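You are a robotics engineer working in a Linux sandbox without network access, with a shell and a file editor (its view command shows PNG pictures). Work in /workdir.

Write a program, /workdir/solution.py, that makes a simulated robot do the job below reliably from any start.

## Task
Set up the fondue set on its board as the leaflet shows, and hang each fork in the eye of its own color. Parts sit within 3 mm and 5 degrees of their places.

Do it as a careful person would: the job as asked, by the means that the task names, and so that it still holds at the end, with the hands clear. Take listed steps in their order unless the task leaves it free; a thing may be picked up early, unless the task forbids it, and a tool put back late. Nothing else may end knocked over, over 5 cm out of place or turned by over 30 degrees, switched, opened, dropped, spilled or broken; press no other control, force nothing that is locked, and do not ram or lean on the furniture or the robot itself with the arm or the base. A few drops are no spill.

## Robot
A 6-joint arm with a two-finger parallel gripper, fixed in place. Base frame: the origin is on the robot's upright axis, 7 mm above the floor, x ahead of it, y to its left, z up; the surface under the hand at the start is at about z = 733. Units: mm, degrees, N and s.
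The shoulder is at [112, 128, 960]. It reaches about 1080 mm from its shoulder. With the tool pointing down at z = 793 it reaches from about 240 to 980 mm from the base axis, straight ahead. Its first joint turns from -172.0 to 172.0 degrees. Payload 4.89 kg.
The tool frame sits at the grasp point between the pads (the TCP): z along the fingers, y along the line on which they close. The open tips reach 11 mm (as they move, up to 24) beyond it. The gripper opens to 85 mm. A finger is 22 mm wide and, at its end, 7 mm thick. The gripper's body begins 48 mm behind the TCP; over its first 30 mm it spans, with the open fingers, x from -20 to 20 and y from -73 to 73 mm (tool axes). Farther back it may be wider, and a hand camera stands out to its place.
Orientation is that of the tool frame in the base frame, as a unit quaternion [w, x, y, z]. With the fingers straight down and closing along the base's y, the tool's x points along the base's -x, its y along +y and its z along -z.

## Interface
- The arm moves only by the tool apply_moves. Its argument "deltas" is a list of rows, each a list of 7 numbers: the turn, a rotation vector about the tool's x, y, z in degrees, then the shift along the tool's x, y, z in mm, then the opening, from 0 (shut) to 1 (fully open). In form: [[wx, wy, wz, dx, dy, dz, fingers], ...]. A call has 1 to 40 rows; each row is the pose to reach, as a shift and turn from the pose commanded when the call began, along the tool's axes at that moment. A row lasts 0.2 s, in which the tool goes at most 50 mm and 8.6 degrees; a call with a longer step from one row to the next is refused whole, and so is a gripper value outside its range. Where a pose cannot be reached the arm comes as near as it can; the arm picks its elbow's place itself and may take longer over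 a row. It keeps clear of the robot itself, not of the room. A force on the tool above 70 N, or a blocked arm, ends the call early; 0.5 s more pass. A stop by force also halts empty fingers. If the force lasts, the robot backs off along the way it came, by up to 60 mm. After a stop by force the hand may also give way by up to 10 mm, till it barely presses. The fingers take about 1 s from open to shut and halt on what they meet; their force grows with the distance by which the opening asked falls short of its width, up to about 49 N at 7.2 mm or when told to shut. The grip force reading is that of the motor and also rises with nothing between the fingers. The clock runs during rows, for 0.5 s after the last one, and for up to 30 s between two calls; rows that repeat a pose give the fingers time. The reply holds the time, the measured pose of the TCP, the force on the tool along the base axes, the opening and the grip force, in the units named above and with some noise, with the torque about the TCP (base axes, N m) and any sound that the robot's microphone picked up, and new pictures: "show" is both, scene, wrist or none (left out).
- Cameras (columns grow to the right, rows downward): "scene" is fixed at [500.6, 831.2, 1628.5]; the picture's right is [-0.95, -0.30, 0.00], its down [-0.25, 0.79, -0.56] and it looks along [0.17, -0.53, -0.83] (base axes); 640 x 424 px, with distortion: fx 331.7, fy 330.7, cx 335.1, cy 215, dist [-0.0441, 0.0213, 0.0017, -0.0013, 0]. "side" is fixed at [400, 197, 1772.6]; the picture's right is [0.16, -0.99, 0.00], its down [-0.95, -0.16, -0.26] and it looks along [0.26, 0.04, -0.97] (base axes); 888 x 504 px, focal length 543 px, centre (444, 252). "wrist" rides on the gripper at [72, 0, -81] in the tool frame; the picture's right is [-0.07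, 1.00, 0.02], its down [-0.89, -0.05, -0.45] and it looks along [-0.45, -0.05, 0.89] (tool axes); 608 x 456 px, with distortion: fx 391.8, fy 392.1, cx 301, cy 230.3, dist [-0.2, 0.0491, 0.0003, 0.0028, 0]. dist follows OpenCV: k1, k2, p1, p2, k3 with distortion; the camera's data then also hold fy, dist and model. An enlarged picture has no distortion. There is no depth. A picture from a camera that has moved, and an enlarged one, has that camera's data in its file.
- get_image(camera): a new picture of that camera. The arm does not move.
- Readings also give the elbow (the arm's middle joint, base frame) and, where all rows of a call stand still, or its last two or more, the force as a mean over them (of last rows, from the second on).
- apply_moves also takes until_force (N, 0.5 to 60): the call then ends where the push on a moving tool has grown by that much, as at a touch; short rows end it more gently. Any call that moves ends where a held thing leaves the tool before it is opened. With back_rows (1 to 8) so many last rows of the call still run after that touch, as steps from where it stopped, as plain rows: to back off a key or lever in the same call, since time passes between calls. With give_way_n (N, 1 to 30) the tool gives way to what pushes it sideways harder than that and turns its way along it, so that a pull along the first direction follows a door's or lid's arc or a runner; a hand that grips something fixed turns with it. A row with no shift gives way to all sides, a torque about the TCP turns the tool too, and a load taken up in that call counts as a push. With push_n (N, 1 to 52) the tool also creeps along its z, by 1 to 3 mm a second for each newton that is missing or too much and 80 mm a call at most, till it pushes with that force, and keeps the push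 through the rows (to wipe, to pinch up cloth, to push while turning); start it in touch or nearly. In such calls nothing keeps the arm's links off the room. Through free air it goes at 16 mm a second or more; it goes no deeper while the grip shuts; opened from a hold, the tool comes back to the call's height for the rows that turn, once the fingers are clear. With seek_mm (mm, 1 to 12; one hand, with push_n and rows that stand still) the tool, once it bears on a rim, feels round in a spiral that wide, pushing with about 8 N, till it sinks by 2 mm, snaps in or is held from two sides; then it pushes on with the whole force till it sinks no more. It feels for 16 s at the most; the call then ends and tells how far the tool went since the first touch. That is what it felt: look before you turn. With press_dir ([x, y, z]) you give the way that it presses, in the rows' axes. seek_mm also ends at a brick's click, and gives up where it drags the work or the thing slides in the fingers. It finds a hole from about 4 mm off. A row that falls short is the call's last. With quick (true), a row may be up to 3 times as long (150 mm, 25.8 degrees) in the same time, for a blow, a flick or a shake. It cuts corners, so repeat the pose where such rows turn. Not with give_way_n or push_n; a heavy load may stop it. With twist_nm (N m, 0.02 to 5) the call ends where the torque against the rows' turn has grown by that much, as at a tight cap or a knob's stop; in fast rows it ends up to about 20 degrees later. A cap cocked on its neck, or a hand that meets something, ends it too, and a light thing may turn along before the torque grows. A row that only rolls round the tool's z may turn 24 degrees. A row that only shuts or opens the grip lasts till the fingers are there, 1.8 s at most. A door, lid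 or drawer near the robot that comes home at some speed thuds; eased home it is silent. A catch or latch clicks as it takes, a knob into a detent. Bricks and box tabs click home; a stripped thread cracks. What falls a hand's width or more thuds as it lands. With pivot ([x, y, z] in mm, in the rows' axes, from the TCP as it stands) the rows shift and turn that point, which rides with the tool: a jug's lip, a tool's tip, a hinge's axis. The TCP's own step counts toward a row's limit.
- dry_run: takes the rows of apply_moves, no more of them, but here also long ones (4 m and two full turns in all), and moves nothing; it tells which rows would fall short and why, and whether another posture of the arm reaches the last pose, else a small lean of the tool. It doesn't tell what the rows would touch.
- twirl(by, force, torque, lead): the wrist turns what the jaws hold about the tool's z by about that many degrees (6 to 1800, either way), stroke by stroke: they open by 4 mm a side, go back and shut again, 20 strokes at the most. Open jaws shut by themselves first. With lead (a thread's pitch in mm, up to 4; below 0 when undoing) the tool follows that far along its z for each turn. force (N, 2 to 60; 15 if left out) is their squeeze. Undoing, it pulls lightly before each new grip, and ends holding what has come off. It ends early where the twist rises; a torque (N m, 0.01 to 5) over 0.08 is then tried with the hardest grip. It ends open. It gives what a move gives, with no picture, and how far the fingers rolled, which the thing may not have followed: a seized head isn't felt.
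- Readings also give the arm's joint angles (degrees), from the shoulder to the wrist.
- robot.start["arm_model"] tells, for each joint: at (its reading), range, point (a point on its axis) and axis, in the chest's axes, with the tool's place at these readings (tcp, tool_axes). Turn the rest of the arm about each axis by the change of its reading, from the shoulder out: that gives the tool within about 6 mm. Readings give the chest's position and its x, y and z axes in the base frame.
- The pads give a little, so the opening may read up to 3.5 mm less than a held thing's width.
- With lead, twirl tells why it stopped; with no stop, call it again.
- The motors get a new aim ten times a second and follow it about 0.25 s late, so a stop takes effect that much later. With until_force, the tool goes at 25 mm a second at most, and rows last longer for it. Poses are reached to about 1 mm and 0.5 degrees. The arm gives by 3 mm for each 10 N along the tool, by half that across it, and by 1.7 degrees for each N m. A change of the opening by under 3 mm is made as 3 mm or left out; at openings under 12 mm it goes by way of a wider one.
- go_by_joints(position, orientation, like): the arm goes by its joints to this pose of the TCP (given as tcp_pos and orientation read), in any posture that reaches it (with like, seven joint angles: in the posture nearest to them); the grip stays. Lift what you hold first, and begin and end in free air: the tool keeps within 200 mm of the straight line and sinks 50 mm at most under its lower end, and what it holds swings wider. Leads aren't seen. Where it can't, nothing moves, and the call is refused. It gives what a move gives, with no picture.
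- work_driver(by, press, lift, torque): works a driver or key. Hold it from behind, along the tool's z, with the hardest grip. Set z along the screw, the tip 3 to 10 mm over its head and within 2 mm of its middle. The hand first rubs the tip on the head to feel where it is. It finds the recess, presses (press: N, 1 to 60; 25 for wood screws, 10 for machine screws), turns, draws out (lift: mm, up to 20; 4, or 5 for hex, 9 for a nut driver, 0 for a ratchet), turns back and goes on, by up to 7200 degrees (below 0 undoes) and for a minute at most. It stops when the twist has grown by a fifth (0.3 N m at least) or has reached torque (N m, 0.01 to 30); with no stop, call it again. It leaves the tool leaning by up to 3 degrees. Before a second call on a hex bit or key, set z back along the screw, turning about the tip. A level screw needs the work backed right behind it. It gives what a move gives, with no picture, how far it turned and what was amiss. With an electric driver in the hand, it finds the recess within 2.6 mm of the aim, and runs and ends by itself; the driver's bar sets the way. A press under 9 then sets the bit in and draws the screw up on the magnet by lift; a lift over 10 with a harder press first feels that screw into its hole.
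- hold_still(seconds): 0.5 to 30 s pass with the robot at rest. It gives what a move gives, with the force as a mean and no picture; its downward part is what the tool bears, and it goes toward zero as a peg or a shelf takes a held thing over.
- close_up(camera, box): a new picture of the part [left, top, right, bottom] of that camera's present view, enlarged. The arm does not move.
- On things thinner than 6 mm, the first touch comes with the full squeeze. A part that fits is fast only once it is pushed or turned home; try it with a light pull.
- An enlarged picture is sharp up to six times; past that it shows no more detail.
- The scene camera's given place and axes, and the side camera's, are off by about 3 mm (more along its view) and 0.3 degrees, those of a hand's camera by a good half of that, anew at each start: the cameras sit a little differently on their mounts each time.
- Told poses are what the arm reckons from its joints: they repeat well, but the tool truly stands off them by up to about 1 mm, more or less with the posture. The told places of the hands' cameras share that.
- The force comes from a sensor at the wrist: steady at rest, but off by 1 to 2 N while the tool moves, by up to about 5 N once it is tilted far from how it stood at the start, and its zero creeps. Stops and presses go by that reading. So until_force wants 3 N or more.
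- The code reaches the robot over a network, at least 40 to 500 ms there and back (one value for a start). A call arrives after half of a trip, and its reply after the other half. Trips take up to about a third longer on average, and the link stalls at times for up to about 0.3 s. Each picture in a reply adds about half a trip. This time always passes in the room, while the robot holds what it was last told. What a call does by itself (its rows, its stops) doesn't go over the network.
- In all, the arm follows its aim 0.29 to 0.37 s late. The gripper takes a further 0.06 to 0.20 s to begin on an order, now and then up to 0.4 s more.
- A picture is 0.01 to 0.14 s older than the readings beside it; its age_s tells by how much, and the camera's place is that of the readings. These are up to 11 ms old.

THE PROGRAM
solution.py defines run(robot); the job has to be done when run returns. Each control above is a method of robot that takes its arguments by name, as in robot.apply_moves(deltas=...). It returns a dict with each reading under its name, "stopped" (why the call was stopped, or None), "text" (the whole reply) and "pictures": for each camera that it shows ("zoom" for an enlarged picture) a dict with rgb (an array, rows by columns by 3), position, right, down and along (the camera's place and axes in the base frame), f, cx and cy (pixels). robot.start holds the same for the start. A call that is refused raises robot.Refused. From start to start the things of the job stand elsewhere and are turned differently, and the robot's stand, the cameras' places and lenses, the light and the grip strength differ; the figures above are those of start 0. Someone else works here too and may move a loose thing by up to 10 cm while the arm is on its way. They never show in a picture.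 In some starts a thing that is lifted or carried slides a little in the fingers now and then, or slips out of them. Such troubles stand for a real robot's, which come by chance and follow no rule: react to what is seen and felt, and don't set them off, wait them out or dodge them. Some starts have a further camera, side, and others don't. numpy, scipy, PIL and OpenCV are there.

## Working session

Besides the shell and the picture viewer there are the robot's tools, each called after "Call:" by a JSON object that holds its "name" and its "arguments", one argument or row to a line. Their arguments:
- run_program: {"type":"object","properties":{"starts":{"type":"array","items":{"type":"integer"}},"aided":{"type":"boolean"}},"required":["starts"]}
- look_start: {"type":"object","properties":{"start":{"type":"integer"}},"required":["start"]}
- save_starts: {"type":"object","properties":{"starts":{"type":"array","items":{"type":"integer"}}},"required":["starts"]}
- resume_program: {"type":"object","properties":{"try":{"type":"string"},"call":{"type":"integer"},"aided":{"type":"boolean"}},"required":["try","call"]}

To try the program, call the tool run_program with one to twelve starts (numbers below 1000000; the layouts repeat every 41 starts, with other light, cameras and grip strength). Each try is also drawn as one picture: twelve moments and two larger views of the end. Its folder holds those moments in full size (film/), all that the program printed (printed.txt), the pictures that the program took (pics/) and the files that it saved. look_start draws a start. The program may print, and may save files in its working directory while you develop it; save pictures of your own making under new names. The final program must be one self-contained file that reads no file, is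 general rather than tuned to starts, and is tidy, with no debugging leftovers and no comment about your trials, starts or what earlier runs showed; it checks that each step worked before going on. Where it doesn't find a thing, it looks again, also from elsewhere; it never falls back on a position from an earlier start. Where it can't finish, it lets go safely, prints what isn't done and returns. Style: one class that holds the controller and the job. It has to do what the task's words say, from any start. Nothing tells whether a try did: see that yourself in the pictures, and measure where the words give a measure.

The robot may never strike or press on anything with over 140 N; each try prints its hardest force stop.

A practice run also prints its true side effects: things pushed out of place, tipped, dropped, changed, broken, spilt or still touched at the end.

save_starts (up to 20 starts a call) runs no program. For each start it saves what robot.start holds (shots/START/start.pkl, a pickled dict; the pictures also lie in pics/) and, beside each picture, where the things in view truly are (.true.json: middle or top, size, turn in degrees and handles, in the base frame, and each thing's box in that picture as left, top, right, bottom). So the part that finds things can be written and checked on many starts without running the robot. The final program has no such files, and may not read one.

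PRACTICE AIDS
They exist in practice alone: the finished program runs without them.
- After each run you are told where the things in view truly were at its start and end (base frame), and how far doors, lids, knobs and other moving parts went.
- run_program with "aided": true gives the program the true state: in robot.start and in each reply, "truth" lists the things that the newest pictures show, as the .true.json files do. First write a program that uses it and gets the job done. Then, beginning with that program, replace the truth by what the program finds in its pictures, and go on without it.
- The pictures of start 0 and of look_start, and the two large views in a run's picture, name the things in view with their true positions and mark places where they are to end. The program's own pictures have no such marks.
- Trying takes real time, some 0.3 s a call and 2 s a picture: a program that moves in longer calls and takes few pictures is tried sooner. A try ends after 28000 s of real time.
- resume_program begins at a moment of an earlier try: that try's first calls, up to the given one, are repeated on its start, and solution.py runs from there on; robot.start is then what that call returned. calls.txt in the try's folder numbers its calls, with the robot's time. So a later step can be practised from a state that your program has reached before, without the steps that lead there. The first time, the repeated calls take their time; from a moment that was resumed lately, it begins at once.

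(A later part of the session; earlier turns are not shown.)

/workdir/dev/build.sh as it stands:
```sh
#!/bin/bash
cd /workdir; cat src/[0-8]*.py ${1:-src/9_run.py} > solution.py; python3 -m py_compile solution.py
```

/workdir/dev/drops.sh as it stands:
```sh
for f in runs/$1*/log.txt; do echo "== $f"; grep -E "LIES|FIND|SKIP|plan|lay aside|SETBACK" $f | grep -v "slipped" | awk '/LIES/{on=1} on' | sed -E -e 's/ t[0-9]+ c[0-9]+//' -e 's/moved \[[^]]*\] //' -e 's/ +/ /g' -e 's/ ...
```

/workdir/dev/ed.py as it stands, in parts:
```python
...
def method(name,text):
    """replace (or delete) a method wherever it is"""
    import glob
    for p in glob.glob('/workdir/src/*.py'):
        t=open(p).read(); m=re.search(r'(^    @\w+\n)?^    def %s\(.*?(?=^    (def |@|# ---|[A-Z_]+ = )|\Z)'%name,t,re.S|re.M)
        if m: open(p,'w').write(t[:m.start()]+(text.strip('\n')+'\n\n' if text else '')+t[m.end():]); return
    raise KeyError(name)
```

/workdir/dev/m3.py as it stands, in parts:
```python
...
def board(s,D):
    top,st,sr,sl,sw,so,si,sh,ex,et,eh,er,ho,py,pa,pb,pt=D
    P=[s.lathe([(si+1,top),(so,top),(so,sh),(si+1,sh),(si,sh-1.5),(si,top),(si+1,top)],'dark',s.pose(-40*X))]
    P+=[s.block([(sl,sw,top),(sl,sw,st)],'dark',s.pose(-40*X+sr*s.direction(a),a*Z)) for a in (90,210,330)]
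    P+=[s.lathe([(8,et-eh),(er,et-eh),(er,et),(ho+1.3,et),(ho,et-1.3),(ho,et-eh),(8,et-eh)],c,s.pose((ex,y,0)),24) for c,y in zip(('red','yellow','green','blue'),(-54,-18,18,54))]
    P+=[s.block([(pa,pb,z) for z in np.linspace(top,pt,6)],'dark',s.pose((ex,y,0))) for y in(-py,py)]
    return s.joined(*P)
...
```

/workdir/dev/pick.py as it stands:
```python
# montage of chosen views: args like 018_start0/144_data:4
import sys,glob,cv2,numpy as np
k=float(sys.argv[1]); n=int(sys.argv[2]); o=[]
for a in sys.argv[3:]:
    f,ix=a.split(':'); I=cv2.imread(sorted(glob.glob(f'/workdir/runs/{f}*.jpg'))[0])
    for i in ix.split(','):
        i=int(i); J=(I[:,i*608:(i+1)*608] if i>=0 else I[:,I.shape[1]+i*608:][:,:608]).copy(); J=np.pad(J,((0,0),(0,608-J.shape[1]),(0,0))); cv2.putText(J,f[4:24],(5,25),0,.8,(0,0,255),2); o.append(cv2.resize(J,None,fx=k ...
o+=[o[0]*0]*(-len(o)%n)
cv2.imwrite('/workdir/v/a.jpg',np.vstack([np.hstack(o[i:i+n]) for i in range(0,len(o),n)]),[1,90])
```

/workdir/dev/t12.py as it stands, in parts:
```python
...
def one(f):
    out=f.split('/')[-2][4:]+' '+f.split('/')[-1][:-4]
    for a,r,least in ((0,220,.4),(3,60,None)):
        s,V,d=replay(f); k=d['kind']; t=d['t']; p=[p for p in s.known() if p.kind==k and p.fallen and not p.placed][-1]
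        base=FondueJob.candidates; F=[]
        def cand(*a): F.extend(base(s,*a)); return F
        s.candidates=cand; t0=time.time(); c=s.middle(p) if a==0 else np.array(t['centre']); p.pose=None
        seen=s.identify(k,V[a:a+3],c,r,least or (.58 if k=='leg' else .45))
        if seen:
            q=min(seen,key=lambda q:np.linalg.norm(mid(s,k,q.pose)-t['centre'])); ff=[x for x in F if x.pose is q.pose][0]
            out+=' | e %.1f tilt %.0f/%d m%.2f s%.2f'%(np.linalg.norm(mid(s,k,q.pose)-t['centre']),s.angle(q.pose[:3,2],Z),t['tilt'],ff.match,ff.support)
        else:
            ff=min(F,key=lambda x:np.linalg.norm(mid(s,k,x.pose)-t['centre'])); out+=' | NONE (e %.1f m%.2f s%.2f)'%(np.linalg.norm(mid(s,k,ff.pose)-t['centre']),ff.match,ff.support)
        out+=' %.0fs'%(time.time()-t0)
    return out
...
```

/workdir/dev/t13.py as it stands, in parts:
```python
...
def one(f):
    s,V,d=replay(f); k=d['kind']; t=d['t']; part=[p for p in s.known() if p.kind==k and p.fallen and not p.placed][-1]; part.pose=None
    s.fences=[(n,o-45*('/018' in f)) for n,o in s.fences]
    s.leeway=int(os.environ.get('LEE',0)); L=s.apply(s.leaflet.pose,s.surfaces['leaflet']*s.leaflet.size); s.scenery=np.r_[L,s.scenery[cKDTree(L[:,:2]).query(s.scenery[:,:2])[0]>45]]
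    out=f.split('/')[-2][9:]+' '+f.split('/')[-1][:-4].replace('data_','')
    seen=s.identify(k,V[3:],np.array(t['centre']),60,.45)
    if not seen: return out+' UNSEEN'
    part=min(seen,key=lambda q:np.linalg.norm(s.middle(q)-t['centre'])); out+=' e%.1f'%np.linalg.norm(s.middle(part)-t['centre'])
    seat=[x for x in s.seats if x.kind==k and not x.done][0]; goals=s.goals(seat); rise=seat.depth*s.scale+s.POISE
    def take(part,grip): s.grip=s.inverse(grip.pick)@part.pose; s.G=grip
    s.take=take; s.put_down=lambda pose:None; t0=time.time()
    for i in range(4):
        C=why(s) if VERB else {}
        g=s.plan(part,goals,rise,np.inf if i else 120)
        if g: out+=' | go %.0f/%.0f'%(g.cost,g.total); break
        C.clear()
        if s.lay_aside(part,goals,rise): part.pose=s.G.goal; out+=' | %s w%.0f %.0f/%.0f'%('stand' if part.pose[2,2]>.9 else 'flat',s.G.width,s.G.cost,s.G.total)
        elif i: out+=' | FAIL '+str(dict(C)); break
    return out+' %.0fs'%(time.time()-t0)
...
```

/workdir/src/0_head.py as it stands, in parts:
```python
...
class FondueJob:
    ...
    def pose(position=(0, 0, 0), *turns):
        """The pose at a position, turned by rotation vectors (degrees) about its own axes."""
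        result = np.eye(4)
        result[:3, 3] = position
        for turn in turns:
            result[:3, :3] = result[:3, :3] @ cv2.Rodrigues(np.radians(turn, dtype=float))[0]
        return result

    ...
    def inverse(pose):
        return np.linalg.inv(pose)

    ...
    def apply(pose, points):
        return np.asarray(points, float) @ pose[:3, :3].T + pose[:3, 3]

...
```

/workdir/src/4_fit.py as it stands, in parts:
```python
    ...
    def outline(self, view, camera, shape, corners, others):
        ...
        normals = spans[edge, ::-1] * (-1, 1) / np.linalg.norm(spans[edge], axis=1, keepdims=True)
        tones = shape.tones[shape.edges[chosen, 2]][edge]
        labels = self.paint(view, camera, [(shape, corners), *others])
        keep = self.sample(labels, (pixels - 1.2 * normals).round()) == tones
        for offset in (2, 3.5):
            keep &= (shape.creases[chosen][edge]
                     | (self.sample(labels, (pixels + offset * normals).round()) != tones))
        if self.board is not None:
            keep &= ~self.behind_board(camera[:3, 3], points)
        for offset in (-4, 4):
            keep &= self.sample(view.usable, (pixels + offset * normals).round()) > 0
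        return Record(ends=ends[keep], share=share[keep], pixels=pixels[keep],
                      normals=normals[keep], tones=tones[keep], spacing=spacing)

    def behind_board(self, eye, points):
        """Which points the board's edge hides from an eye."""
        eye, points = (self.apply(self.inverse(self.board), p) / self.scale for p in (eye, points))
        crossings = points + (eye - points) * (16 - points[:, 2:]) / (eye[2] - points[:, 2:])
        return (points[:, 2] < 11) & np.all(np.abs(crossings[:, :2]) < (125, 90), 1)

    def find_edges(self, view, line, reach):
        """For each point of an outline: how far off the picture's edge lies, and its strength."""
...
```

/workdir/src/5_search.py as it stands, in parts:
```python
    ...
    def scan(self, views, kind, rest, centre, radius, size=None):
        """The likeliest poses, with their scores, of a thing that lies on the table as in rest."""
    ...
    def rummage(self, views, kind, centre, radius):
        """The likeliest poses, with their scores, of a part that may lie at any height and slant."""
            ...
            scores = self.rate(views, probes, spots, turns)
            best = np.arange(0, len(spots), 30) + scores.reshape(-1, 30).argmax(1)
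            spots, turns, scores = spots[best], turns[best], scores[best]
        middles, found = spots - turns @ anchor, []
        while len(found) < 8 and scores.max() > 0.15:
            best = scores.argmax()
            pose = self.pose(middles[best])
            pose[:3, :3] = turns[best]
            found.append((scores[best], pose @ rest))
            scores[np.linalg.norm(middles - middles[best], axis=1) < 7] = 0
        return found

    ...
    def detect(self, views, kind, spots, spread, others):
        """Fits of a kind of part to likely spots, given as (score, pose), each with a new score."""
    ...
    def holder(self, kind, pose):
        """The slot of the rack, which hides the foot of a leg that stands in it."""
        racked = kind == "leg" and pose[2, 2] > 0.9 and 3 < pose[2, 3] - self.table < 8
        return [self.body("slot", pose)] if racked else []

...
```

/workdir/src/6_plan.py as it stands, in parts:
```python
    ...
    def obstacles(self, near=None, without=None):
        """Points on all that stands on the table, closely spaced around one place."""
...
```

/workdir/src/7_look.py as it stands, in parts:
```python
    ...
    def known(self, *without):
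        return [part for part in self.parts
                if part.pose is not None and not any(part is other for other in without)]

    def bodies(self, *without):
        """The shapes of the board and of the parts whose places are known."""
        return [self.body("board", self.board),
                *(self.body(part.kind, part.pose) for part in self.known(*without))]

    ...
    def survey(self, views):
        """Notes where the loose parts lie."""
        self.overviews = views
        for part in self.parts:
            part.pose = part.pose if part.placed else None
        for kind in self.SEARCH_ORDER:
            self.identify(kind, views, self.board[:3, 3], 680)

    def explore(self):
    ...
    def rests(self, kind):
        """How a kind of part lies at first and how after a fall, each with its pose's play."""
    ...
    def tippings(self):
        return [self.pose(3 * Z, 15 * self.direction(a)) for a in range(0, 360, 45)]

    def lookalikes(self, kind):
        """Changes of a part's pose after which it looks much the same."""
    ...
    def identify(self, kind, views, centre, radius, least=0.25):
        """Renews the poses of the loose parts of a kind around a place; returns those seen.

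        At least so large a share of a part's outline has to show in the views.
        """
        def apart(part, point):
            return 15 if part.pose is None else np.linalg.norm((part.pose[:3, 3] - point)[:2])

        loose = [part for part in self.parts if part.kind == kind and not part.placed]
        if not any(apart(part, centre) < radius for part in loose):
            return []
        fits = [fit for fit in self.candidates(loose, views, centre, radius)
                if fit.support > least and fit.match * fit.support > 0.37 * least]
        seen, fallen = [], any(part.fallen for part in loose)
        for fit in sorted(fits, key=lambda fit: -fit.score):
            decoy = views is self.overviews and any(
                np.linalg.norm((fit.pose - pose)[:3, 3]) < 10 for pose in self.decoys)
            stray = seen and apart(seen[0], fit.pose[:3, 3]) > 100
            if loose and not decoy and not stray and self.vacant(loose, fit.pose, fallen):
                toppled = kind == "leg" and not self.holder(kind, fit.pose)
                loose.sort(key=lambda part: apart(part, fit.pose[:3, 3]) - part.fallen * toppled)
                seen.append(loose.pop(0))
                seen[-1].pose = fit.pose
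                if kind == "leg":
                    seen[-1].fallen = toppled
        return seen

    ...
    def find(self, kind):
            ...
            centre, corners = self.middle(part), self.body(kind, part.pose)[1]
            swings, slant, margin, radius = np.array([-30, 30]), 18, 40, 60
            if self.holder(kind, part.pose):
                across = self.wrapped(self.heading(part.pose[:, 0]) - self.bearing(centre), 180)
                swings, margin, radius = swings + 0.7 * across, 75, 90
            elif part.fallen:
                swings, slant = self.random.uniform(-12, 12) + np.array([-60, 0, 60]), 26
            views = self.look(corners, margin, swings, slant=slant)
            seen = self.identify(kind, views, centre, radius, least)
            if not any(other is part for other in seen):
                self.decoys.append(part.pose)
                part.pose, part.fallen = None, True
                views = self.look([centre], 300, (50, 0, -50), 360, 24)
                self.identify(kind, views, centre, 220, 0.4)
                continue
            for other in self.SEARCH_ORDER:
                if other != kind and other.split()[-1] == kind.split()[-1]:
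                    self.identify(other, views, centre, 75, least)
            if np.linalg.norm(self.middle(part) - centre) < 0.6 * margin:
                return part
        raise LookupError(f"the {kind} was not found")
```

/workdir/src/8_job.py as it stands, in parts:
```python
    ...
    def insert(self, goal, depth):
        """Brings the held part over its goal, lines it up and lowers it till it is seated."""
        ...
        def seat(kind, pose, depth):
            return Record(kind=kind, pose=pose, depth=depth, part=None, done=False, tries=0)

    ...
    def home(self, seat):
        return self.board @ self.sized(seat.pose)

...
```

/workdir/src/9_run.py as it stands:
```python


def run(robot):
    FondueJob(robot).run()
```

```bash
cd /workdir && export OMP_NUM_THREADS=1 OPENBLAS_NUM_THREADS=1 && python3 - <<'E'
import sys; sys.path.insert(0,'dev'); from ed import *
method('candidates','''
    def candidates(self, parts, views, centre, radius):
        """Fits to all that might be one of some like parts, around a place."""
        kind, others, found = parts[0].kind, self.bodies(*parts), []
        veiled = [self.veiled(view, kind, others) for view in views] if parts[0].fallen else views
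        for rest, play in self.rests(kind):
            spots = self.scan(veiled, kind, rest, centre, radius)
            found += self.detect(views, kind, spots, play, others)
            if not parts[0].fallen:
                return found
        found, free = self.borne(parts[0], views, found), (5, 5, 5, 10, 10, 10)
        if views is not self.overviews:
            spots = self.rummage(veiled, kind, centre, radius)
            spots += [(0.5, part.pose) for part in parts if part.pose is not None]
            spots += [(0.6, self.home(seat) @ change) for seat in self.seats
                      if seat.kind == kind and not seat.done
                      and np.linalg.norm((self.home(seat)[:3, 3] - centre)[:2]) < radius
                      for change in [np.eye(4), *self.tippings()]]
            found += self.borne(parts[0], views, self.detect(views, kind, spots, free, others))
            spots = [(0.9 * fit.match, fit.pose @ change) for change in self.lookalikes(kind)
                     for fit in sorted(found, key=lambda fit: fit.score)[-1:]]
            found += self.borne(parts[0], views, self.detect(views, kind, spots, free, others))
        return found
''')
sub('5','found.append((scores[best], pose @ rest))','found.append((0.85 * scores[best], pose @ rest))')
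method('borne','''
    def borne(self, part, views, fits):
        """The fits, marked down where the part floats, sinks in, is overturned or hardly shows."""
        tree = cKDTree(self.obstacles(without=part))
        for fit in fits:
            points = self.apply(fit.pose, self.surfaces[part.kind][::5] * self.scale)
            height = np.min(points[:, 2] - 15 * self.on_board(points, -6)) - self.table
            gap = min(height, tree.query(points, distance_upper_bound=40)[0].min() - 4)
            if not self.holder(part.kind, fit.pose):
                whole = self.fit(views, part.kind, fit.pose, np.full(6, 0.01), (1,)).seen
                fit.support *= min(sum(fit.seen) / (0.6 * sum(whole) + 1), 1)
                fit.score = fit.match * fit.support ** 2 / (1 + max(gap / 10, -height / 3, 0) ** 2)
            fit.pose[2, 3] -= min(height, 0)
            fit.support *= height > -8
            if not part.kind.endswith(self.SLIM):
                fit.score *= 0.7 + 0.3 * fit.pose[2, 2]
        return fits

    def on_board(self, points, margin=0):
        local = self.apply(self.inverse(self.board), points)[..., :2] / self.scale
        return np.all(np.abs(local) < np.add((125, 90), margin), -1)
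''')
method('behind_board','''
    def behind_board(self, eye, points):
        """Which points the board's edge hides from an eye."""
        depths = self.table + 16 * self.scale - points[:, 2:]
        crossings = points + (eye - points) * depths / (eye[2] - points[:, 2:])
        return (depths[:, 0] > 5) & self.on_board(crossings)
''')
method('identify','''
    def loose(self, kind, *fallen):
        return [part for part in self.parts
                if part.kind == kind and not part.placed and part.fallen in fallen]

    def identify(self, parts, views, centre, radius, least=0.25):
        """Renews the poses of some like parts around a place; returns those that were seen.

        At least so large a share of a part's outline has to show in the views.
        """
        def apart(pose, point):
            return 15 if pose is None else np.linalg.norm((pose[:3, 3] - point)[:2])

        def promise(fit):
            return fit.score * 0.4 ** sum(apart(pose, fit.pose[:3, 3]) < 12 for pose in self.decoys)

        if not any(apart(part.pose, centre) < radius for part in parts):
            return []
        fits = [fit for fit in self.candidates(parts, views, centre, radius)
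                if fit.support > least and fit.match * fit.support > 0.37 * least]
        seen = []
        for fit in sorted(fits, key=promise, reverse=True):
            stray = seen and apart(seen[0].pose, fit.pose[:3, 3]) > 100
            if parts and not stray and self.vacant(parts, fit.pose):
                part, *parts = sorted(parts, key=lambda part: apart(part.pose, fit.pose[:3, 3]))
                part.pose = fit.pose
                part.fallen = part.fallen and not self.holder(part.kind, part.pose)
                seen.append(part)
        return seen
''')
method('vacant','''
    def vacant(self, parts, pose):
        """Whether one of some like parts could be at a pose, given where the other things are."""
        kind, fallen, middle = parts[0].kind, parts[0].fallen, self.middle(parts[0], pose)
        if self.on_board(middle, 4) and not fallen:
            return False
        radius = {"pot": 60, "lid": 55, "ring": 58, "cup": 30, "cover": 30}
        return all(np.linalg.norm((middle - self.middle(other))[:2])
                   > max(radius.get(other.kind, 17), radius.get(kind, 17))
                   for other in self.known(*parts) if other.kind == kind or not fallen)
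''')
sub('7','''        for kind in self.SEARCH_ORDER:
            self.identify(kind, views, self.board[:3, 3], 680)
''','''        for fallen, kind in itertools.product((False, True), self.SEARCH_ORDER):
            self.identify(self.loose(kind, fallen), views, self.board[:3, 3], 680)
''')
sub('7','''        loose = [part for part in self.parts if part.kind == kind and not part.placed]
        least = 0.58 if kind == "leg" else 0.45
''','''        loose, least = self.loose(kind, False, True), 0.58 if kind == "leg" else 0.45
''')
sub('7','''self.identify(kind, views, centre, radius, least)''','''self.identify(self.loose(kind, part.fallen), views, centre, radius, least)''')
sub('7','''self.identify(kind, views, centre, 220, 0.4)''','''self.identify([part], views, centre, 220, 0.4)''')
sub('7','''self.identify(other, views, centre, 75, least)''','''self.identify(self.loose(other, False), views, centre, 75, least)''')
sub('dev/t12.py','s.identify(k,V','s.identify([p],V')
sub('dev/t13.py','s.identify(k,V','s.identify([part],V')
E
dev/build.sh dev/off_tail.py; python3 dev/t12.py '01[89]*/*data_*' | sed 's/ tilt//g'
```

```text
0 060_cup | e 0.9 0/0 m0.64 s0.76 7s | e 1.1 0/0 m0.69 s0.88 4s
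0 150_cover | e 2.6 17/26 m0.54 s0.66 4s | e 1.9 18/26 m0.60 s0.55 3s
0 310_leg | e 0.8 90/90 m0.97 s0.99 9s | e 0.9 90/90 m1.00 s0.96 4s
0 405_leg | e 0.8 90/90 m0.94 s0.99 5s | e 1.0 90/90 m1.00 s0.95 4s
0 481_leg | e 100.0 90/90 m0.97 s0.98 7s | e 1.1 90/90 m0.89 s0.97 5s
0 551_red_fork | e 2.0 17/16 m0.54 s0.86 3s | e 3.9 17/16 m0.60 s0.79 3s
0 715_yellow_fork | e 5.3 102/98 m0.84 s0.76 4s | e 1.0 99/98 m0.85 s0.89 3s
0 801_green_fork | e 1.7 0/0 m0.60 s0.92 3s | e 0.9 0/0 m0.60 s0.94 3s
0 889_blue_fork | e 2.0 91/90 m0.72 s0.74 4s | e 0.9 90/90 m0.89 s0.85 3s
1 059_cup | e 1.4 2/0 m0.75 s0.82 6s | e 1.5 0/0 m0.78 s0.93 4s
1 127_cover | e 0.3 0/0 m0.76 s0.99 4s | e 0.5 0/0 m1.00 s0.85 2s
1 190_leg | e 0.9 90/90 m0.67 s0.98 7s | e 0.8 90/90 m0.51 s0.96 3s
1 328_leg | e 209.8 90/103 m1.00 s0.99 8s | e 1.3 102/103 m0.98 s0.94 4s
1 436_leg | e 0.9 90/90 m0.98 s0.99 5s | e 1.9 91/90 m0.85 s0.83 3s
1 501_blue_fork | e 1.1 90/90 m0.92 s0.85 3s | e 1.3 90/90 m1.00 s0.82 3s
1 590_green_fork | e 0.5 0/0 m0.60 s0.90 4s | e 0.6 0/0 m0.60 s0.93 3s
1 685_yellow_fork | e 1.5 91/90 m0.93 s0.87 4s | e 1.1 90/90 m1.00 s0.82 2s
1 772_red_fork | e 0.5 100/100 m0.75 s0.90 3s | e 0.7 100/100 m0.89 s0.89 3s
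12 061_cup | e 1.1 3/0 m0.60 s0.72 6s | e 1.1 1/0 m0.69 s0.85 4s
12 123_cover | e 0.3 0/0 m0.53 s1.00 4s | e 1.0 0/0 m0.85 s0.98 3s
12 194_leg | e 0.4 90/90 m0.84 s0.95 7s | e 0.9 90/90 m0.97 s0.95 4s
12 433_leg | e 0.6 90/90 m1.00 s0.97 6s | e 1.0 90/90 m1.00 s0.95 3s
12 471_blue_fork | e 0.9 0/0 m0.60 s0.83 4s | e 0.6 0/0 m0.60 s0.93 3s
12 618_green_fork | e 0.8 90/90 m0.85 s0.77 3s | e 1.7 90/90 m0.94 s0.82 3s
12 693_yellow_fork | e 0.8 90/90 m0.86 s0.84 4s | e 1.3 90/90 m0.68 s0.86 3s
12 762_red_fork | e 3.6 93/90 m0.43 s0.79 4s | e 1.7 90/90 m0.90 s0.85 3s
13 062_cup | e 1.3 2/0 m0.60 s0.76 6s | e 1.1 0/0 m0.60 s0.88 5s
13 152_cover | e 2.7 10/14 m0.60 s0.76 4s | e 1.0 15/14 m0.60 s0.70 3s
13 224_leg | e 1.4 90/90 m0.71 s0.84 8s | e 1.1 90/90 m0.83 s0.94 4s
13 303_leg | e 2.3 90/90 m0.91 s0.96 6s | e 1.8 90/90 m0.90 s0.94 4s
13 441_red_fork | e 1.2 100/100 m0.84 s0.88 4s | e 1.5 100/100 m0.73 s0.91 3s
13 520_yellow_fork | e 2.3 91/90 m0.92 s0.86 3s | e 2.2 91/90 m0.71 s0.88 2s
13 589_green_fork | e 1.6 90/90 m0.93 s0.86 4s | e 2.0 90/90 m0.89 s0.71 3s
13 683_blue_fork | e 2.5 90/90 m0.85 s0.73 4s | e 2.0 90/90 m1.00 s0.82 3s
3 062_cup | e 1.1 2/0 m0.61 s0.76 6s | e 1.1 1/0 m0.69 s0.71 4s
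3 159_cover | e 1.2 33/33 m0.76 s0.93 4s | e 1.6 33/33 m0.83 s0.87 3s
3 219_leg | e 0.8 90/90 m0.69 s0.95 7s | e 2.8 90/90 m0.80 s0.78 4s
3 510_blue_fork | e 0.8 90/90 m0.98 s0.71 4s | e 1.0 90/90 m0.96 s0.56 3s
3 594_green_fork | e 0.1 90/90 m0.72 s0.84 4s | e 0.9 90/90 m0.99 s0.80 2s
3 657_yellow_fork | e 1.1 90/90 m0.91 s0.84 3s | e 1.4 91/90 m0.92 s0.70 2s
4 062_cup | e 0.5 0/0 m0.69 s0.69 6s | e 0.8 0/0 m0.86 s0.88 4s
4 125_cover | e 1.3 0/0 m0.62 s0.97 4s | e 1.1 0/0 m1.00 s0.96 2s
4 194_leg | e 1.7 91/90 m0.82 s1.00 7s | e 1.8 90/90 m0.98 s0.99 4s
4 268_leg | e 0.8 90/90 m0.85 s0.94 5s | e 1.2 90/90 m0.93 s0.96 4s
4 364_leg | e 119.8 90/90 m0.98 s0.98 7s | e 1.2 90/90 m0.93 s0.96 4s
4 448_blue_fork | e 1.4 89/90 m0.84 s0.88 4s | e 1.9 89/90 m0.77 s0.73 3s
4 521_green_fork | e 1.7 90/91 m0.83 s0.86 4s | e 1.7 91/91 m0.55 s0.79 2s
4 596_yellow_fork | e 1.5 96/97 m0.70 s0.79 4s | e 2.4 96/97 m0.91 s0.79 3s
4 679_red_fork | e 1.9 90/90 m0.99 s0.79 4s | e 1.9 90/90 m0.90 s0.85 2s
10 111_leg | e 2.0 93/96 m0.35 s0.74 5s | e 0.6 86/96 m0.61 s0.74 4s
10 207_leg | e 0.9 90/90 m0.88 s0.99 7s | e 0.7 90/90 m1.00 s0.98 4s
10 366_leg | e 1.3 91/90 m0.65 s0.98 5s | e 0.9 90/90 m0.83 s0.97 4s
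10 488_ring | e 0.2 1/180 m0.56 s0.94 5s | e 0.6 1/180 m0.77 s0.91 3s
10 562_pot | e 0.8 0/0 m0.91 s0.71 4s | e 1.1 0/0 m0.86 s0.81 3s
10 653_lid | NONE (e 56.4 m0.31 s0.00) 3s | NONE (e 51.7 m0.32 s0.00) 2s
2 116_leg | e 1.5 90/90 m0.81 s0.97 8s | e 1.2 90/90 m0.94 s0.97 4s
2 251_leg | e 3.1 69/111 m0.52 s0.85 6s | e 1.7 112/111 m0.54 s0.98 5s
2 341_leg | e 1.4 90/90 m0.79 s0.99 6s | e 1.3 90/90 m0.95 s0.99 5s
5 144_leg | e 0.9 0/0 m0.49 s0.88 6s | e 0.7 0/0 m0.64 s0.87 3s
5 208_leg | e 1.0 90/90 m0.92 s0.99 6s | e 0.8 90/90 m0.98 s0.98 4s
7 112_leg | e 0.8 90/90 m0.73 s0.97 8s | e 1.2 89/90 m0.96 s0.94 5s
7 169_leg | e 1.4 76/76 m0.70 s0.98 8s | e 1.8 76/76 m0.75 s0.98 3s
8 155_leg | e 137.9 90/105 m0.26 s0.66 7s | e 0.6 105/105 m0.59 s0.83 4s
8 227_leg | e 0.6 102/103 m0.82 s0.95 8s | e 0.9 103/103 m0.85 s0.95 4s
9 124_leg | e 1.0 90/90 m0.52 s0.92 9s | e 0.9 90/90 m0.63 s0.92 4s
```

```bash
cd /workdir && export OMP_NUM_THREADS=1 OPENBLAS_NUM_THREADS=1 && sed -n '/#647 /,$p' runs/019_start10/log.txt | sed -E 's/ t[0-9]+ c[0-9]+//; s/ +/ /g' | cut -c1-150 | head -34; V=1 python3 dev/t13.py '019_start2/341*data' | cut -c1-400; python3 dev/pick.py .5 4 019_start2/341*data_leg:1,3,4,5 019_start10/*data_lid:1,3,4,5
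```

```text
#647 LIES lid moved [118.3 182.3 1.7] onboard [-271. 62.6 20.2] tilt 151
#665 FIND lid err[-121.7 -209.4 138.6] tilt 20.3/151 yaw -105/145
#673 examine pot False False [3, 6, 7, 17] off [-0.1 -3.8 -0.9] err[ 7. 19. -1.2] tilt 4.3/17 yaw 95/-84
#679 FIND pot err[ 4.7 0.1 -1.3] tilt 16.8/17 yaw 87/-84
#679 plan pot None
#679 lay aside
#679 plan pot None
#685 FIND pot err[-0.8 -0.2 -0.6] tilt 16.8/17 yaw 95/-84
#685 plan pot None
#685 lay aside
#685 plan pot None
#691 FIND pot err[-0.6 -0.3 -0.5] tilt 16.5/17 yaw 96/-84
#691 plan pot None
#691 lay aside
#691 plan pot None
#697 FIND pot err[-0.9 -0. -0.1] tilt 17.6/17 yaw 96/-84
#697 plan pot None
#697 lay aside
#697 plan pot None
#697 SKIP there is no way to grip the pot
#698 SETBACK The fondue set is set up.
#698 end
2 341_leg e1.0 | FAIL {('goal', 'ok'): 60, ('pick', 'reach'): 83, ('pick', 'ok'): 667, ('pick', 'roll'): 29, ('pick', 'r0'): 2516, ('pick', 'r1'): 1902, ('pick', 'r2'): 201, ('pick', 'r3'): 200, ('pick', 'r4'): 86, ('pick', 'r5'): 86, ('pick', 'r7'): 198, ('pick', 'r6'): 207, ('goal', 'r6'): 15, ('goal', 'reach'): 30, ('goal', 'r1'): 6, ('goal', 'r0'): 6, ('goal', 'r7'): 3, ('pick', 'r10'): 8, ('p
```

View /workdir/v/a.jpg

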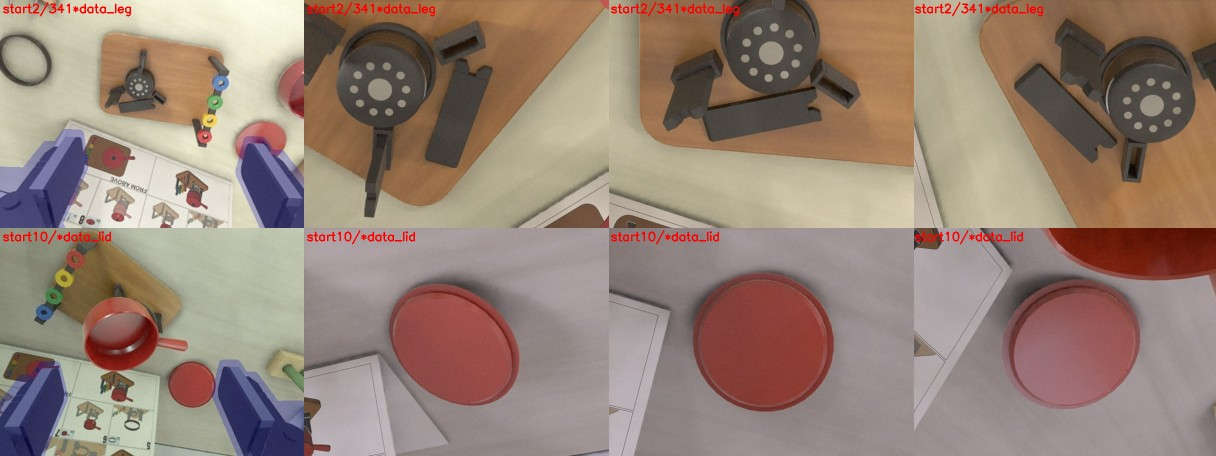

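```bash
cd /workdir && dev/build.sh dev/log_tail.py && df -h /workdir | tail -1 && du -sh runs
```

```text
/dev/vda        252G  5.1G   77G   7% /
3.6G	runs
```

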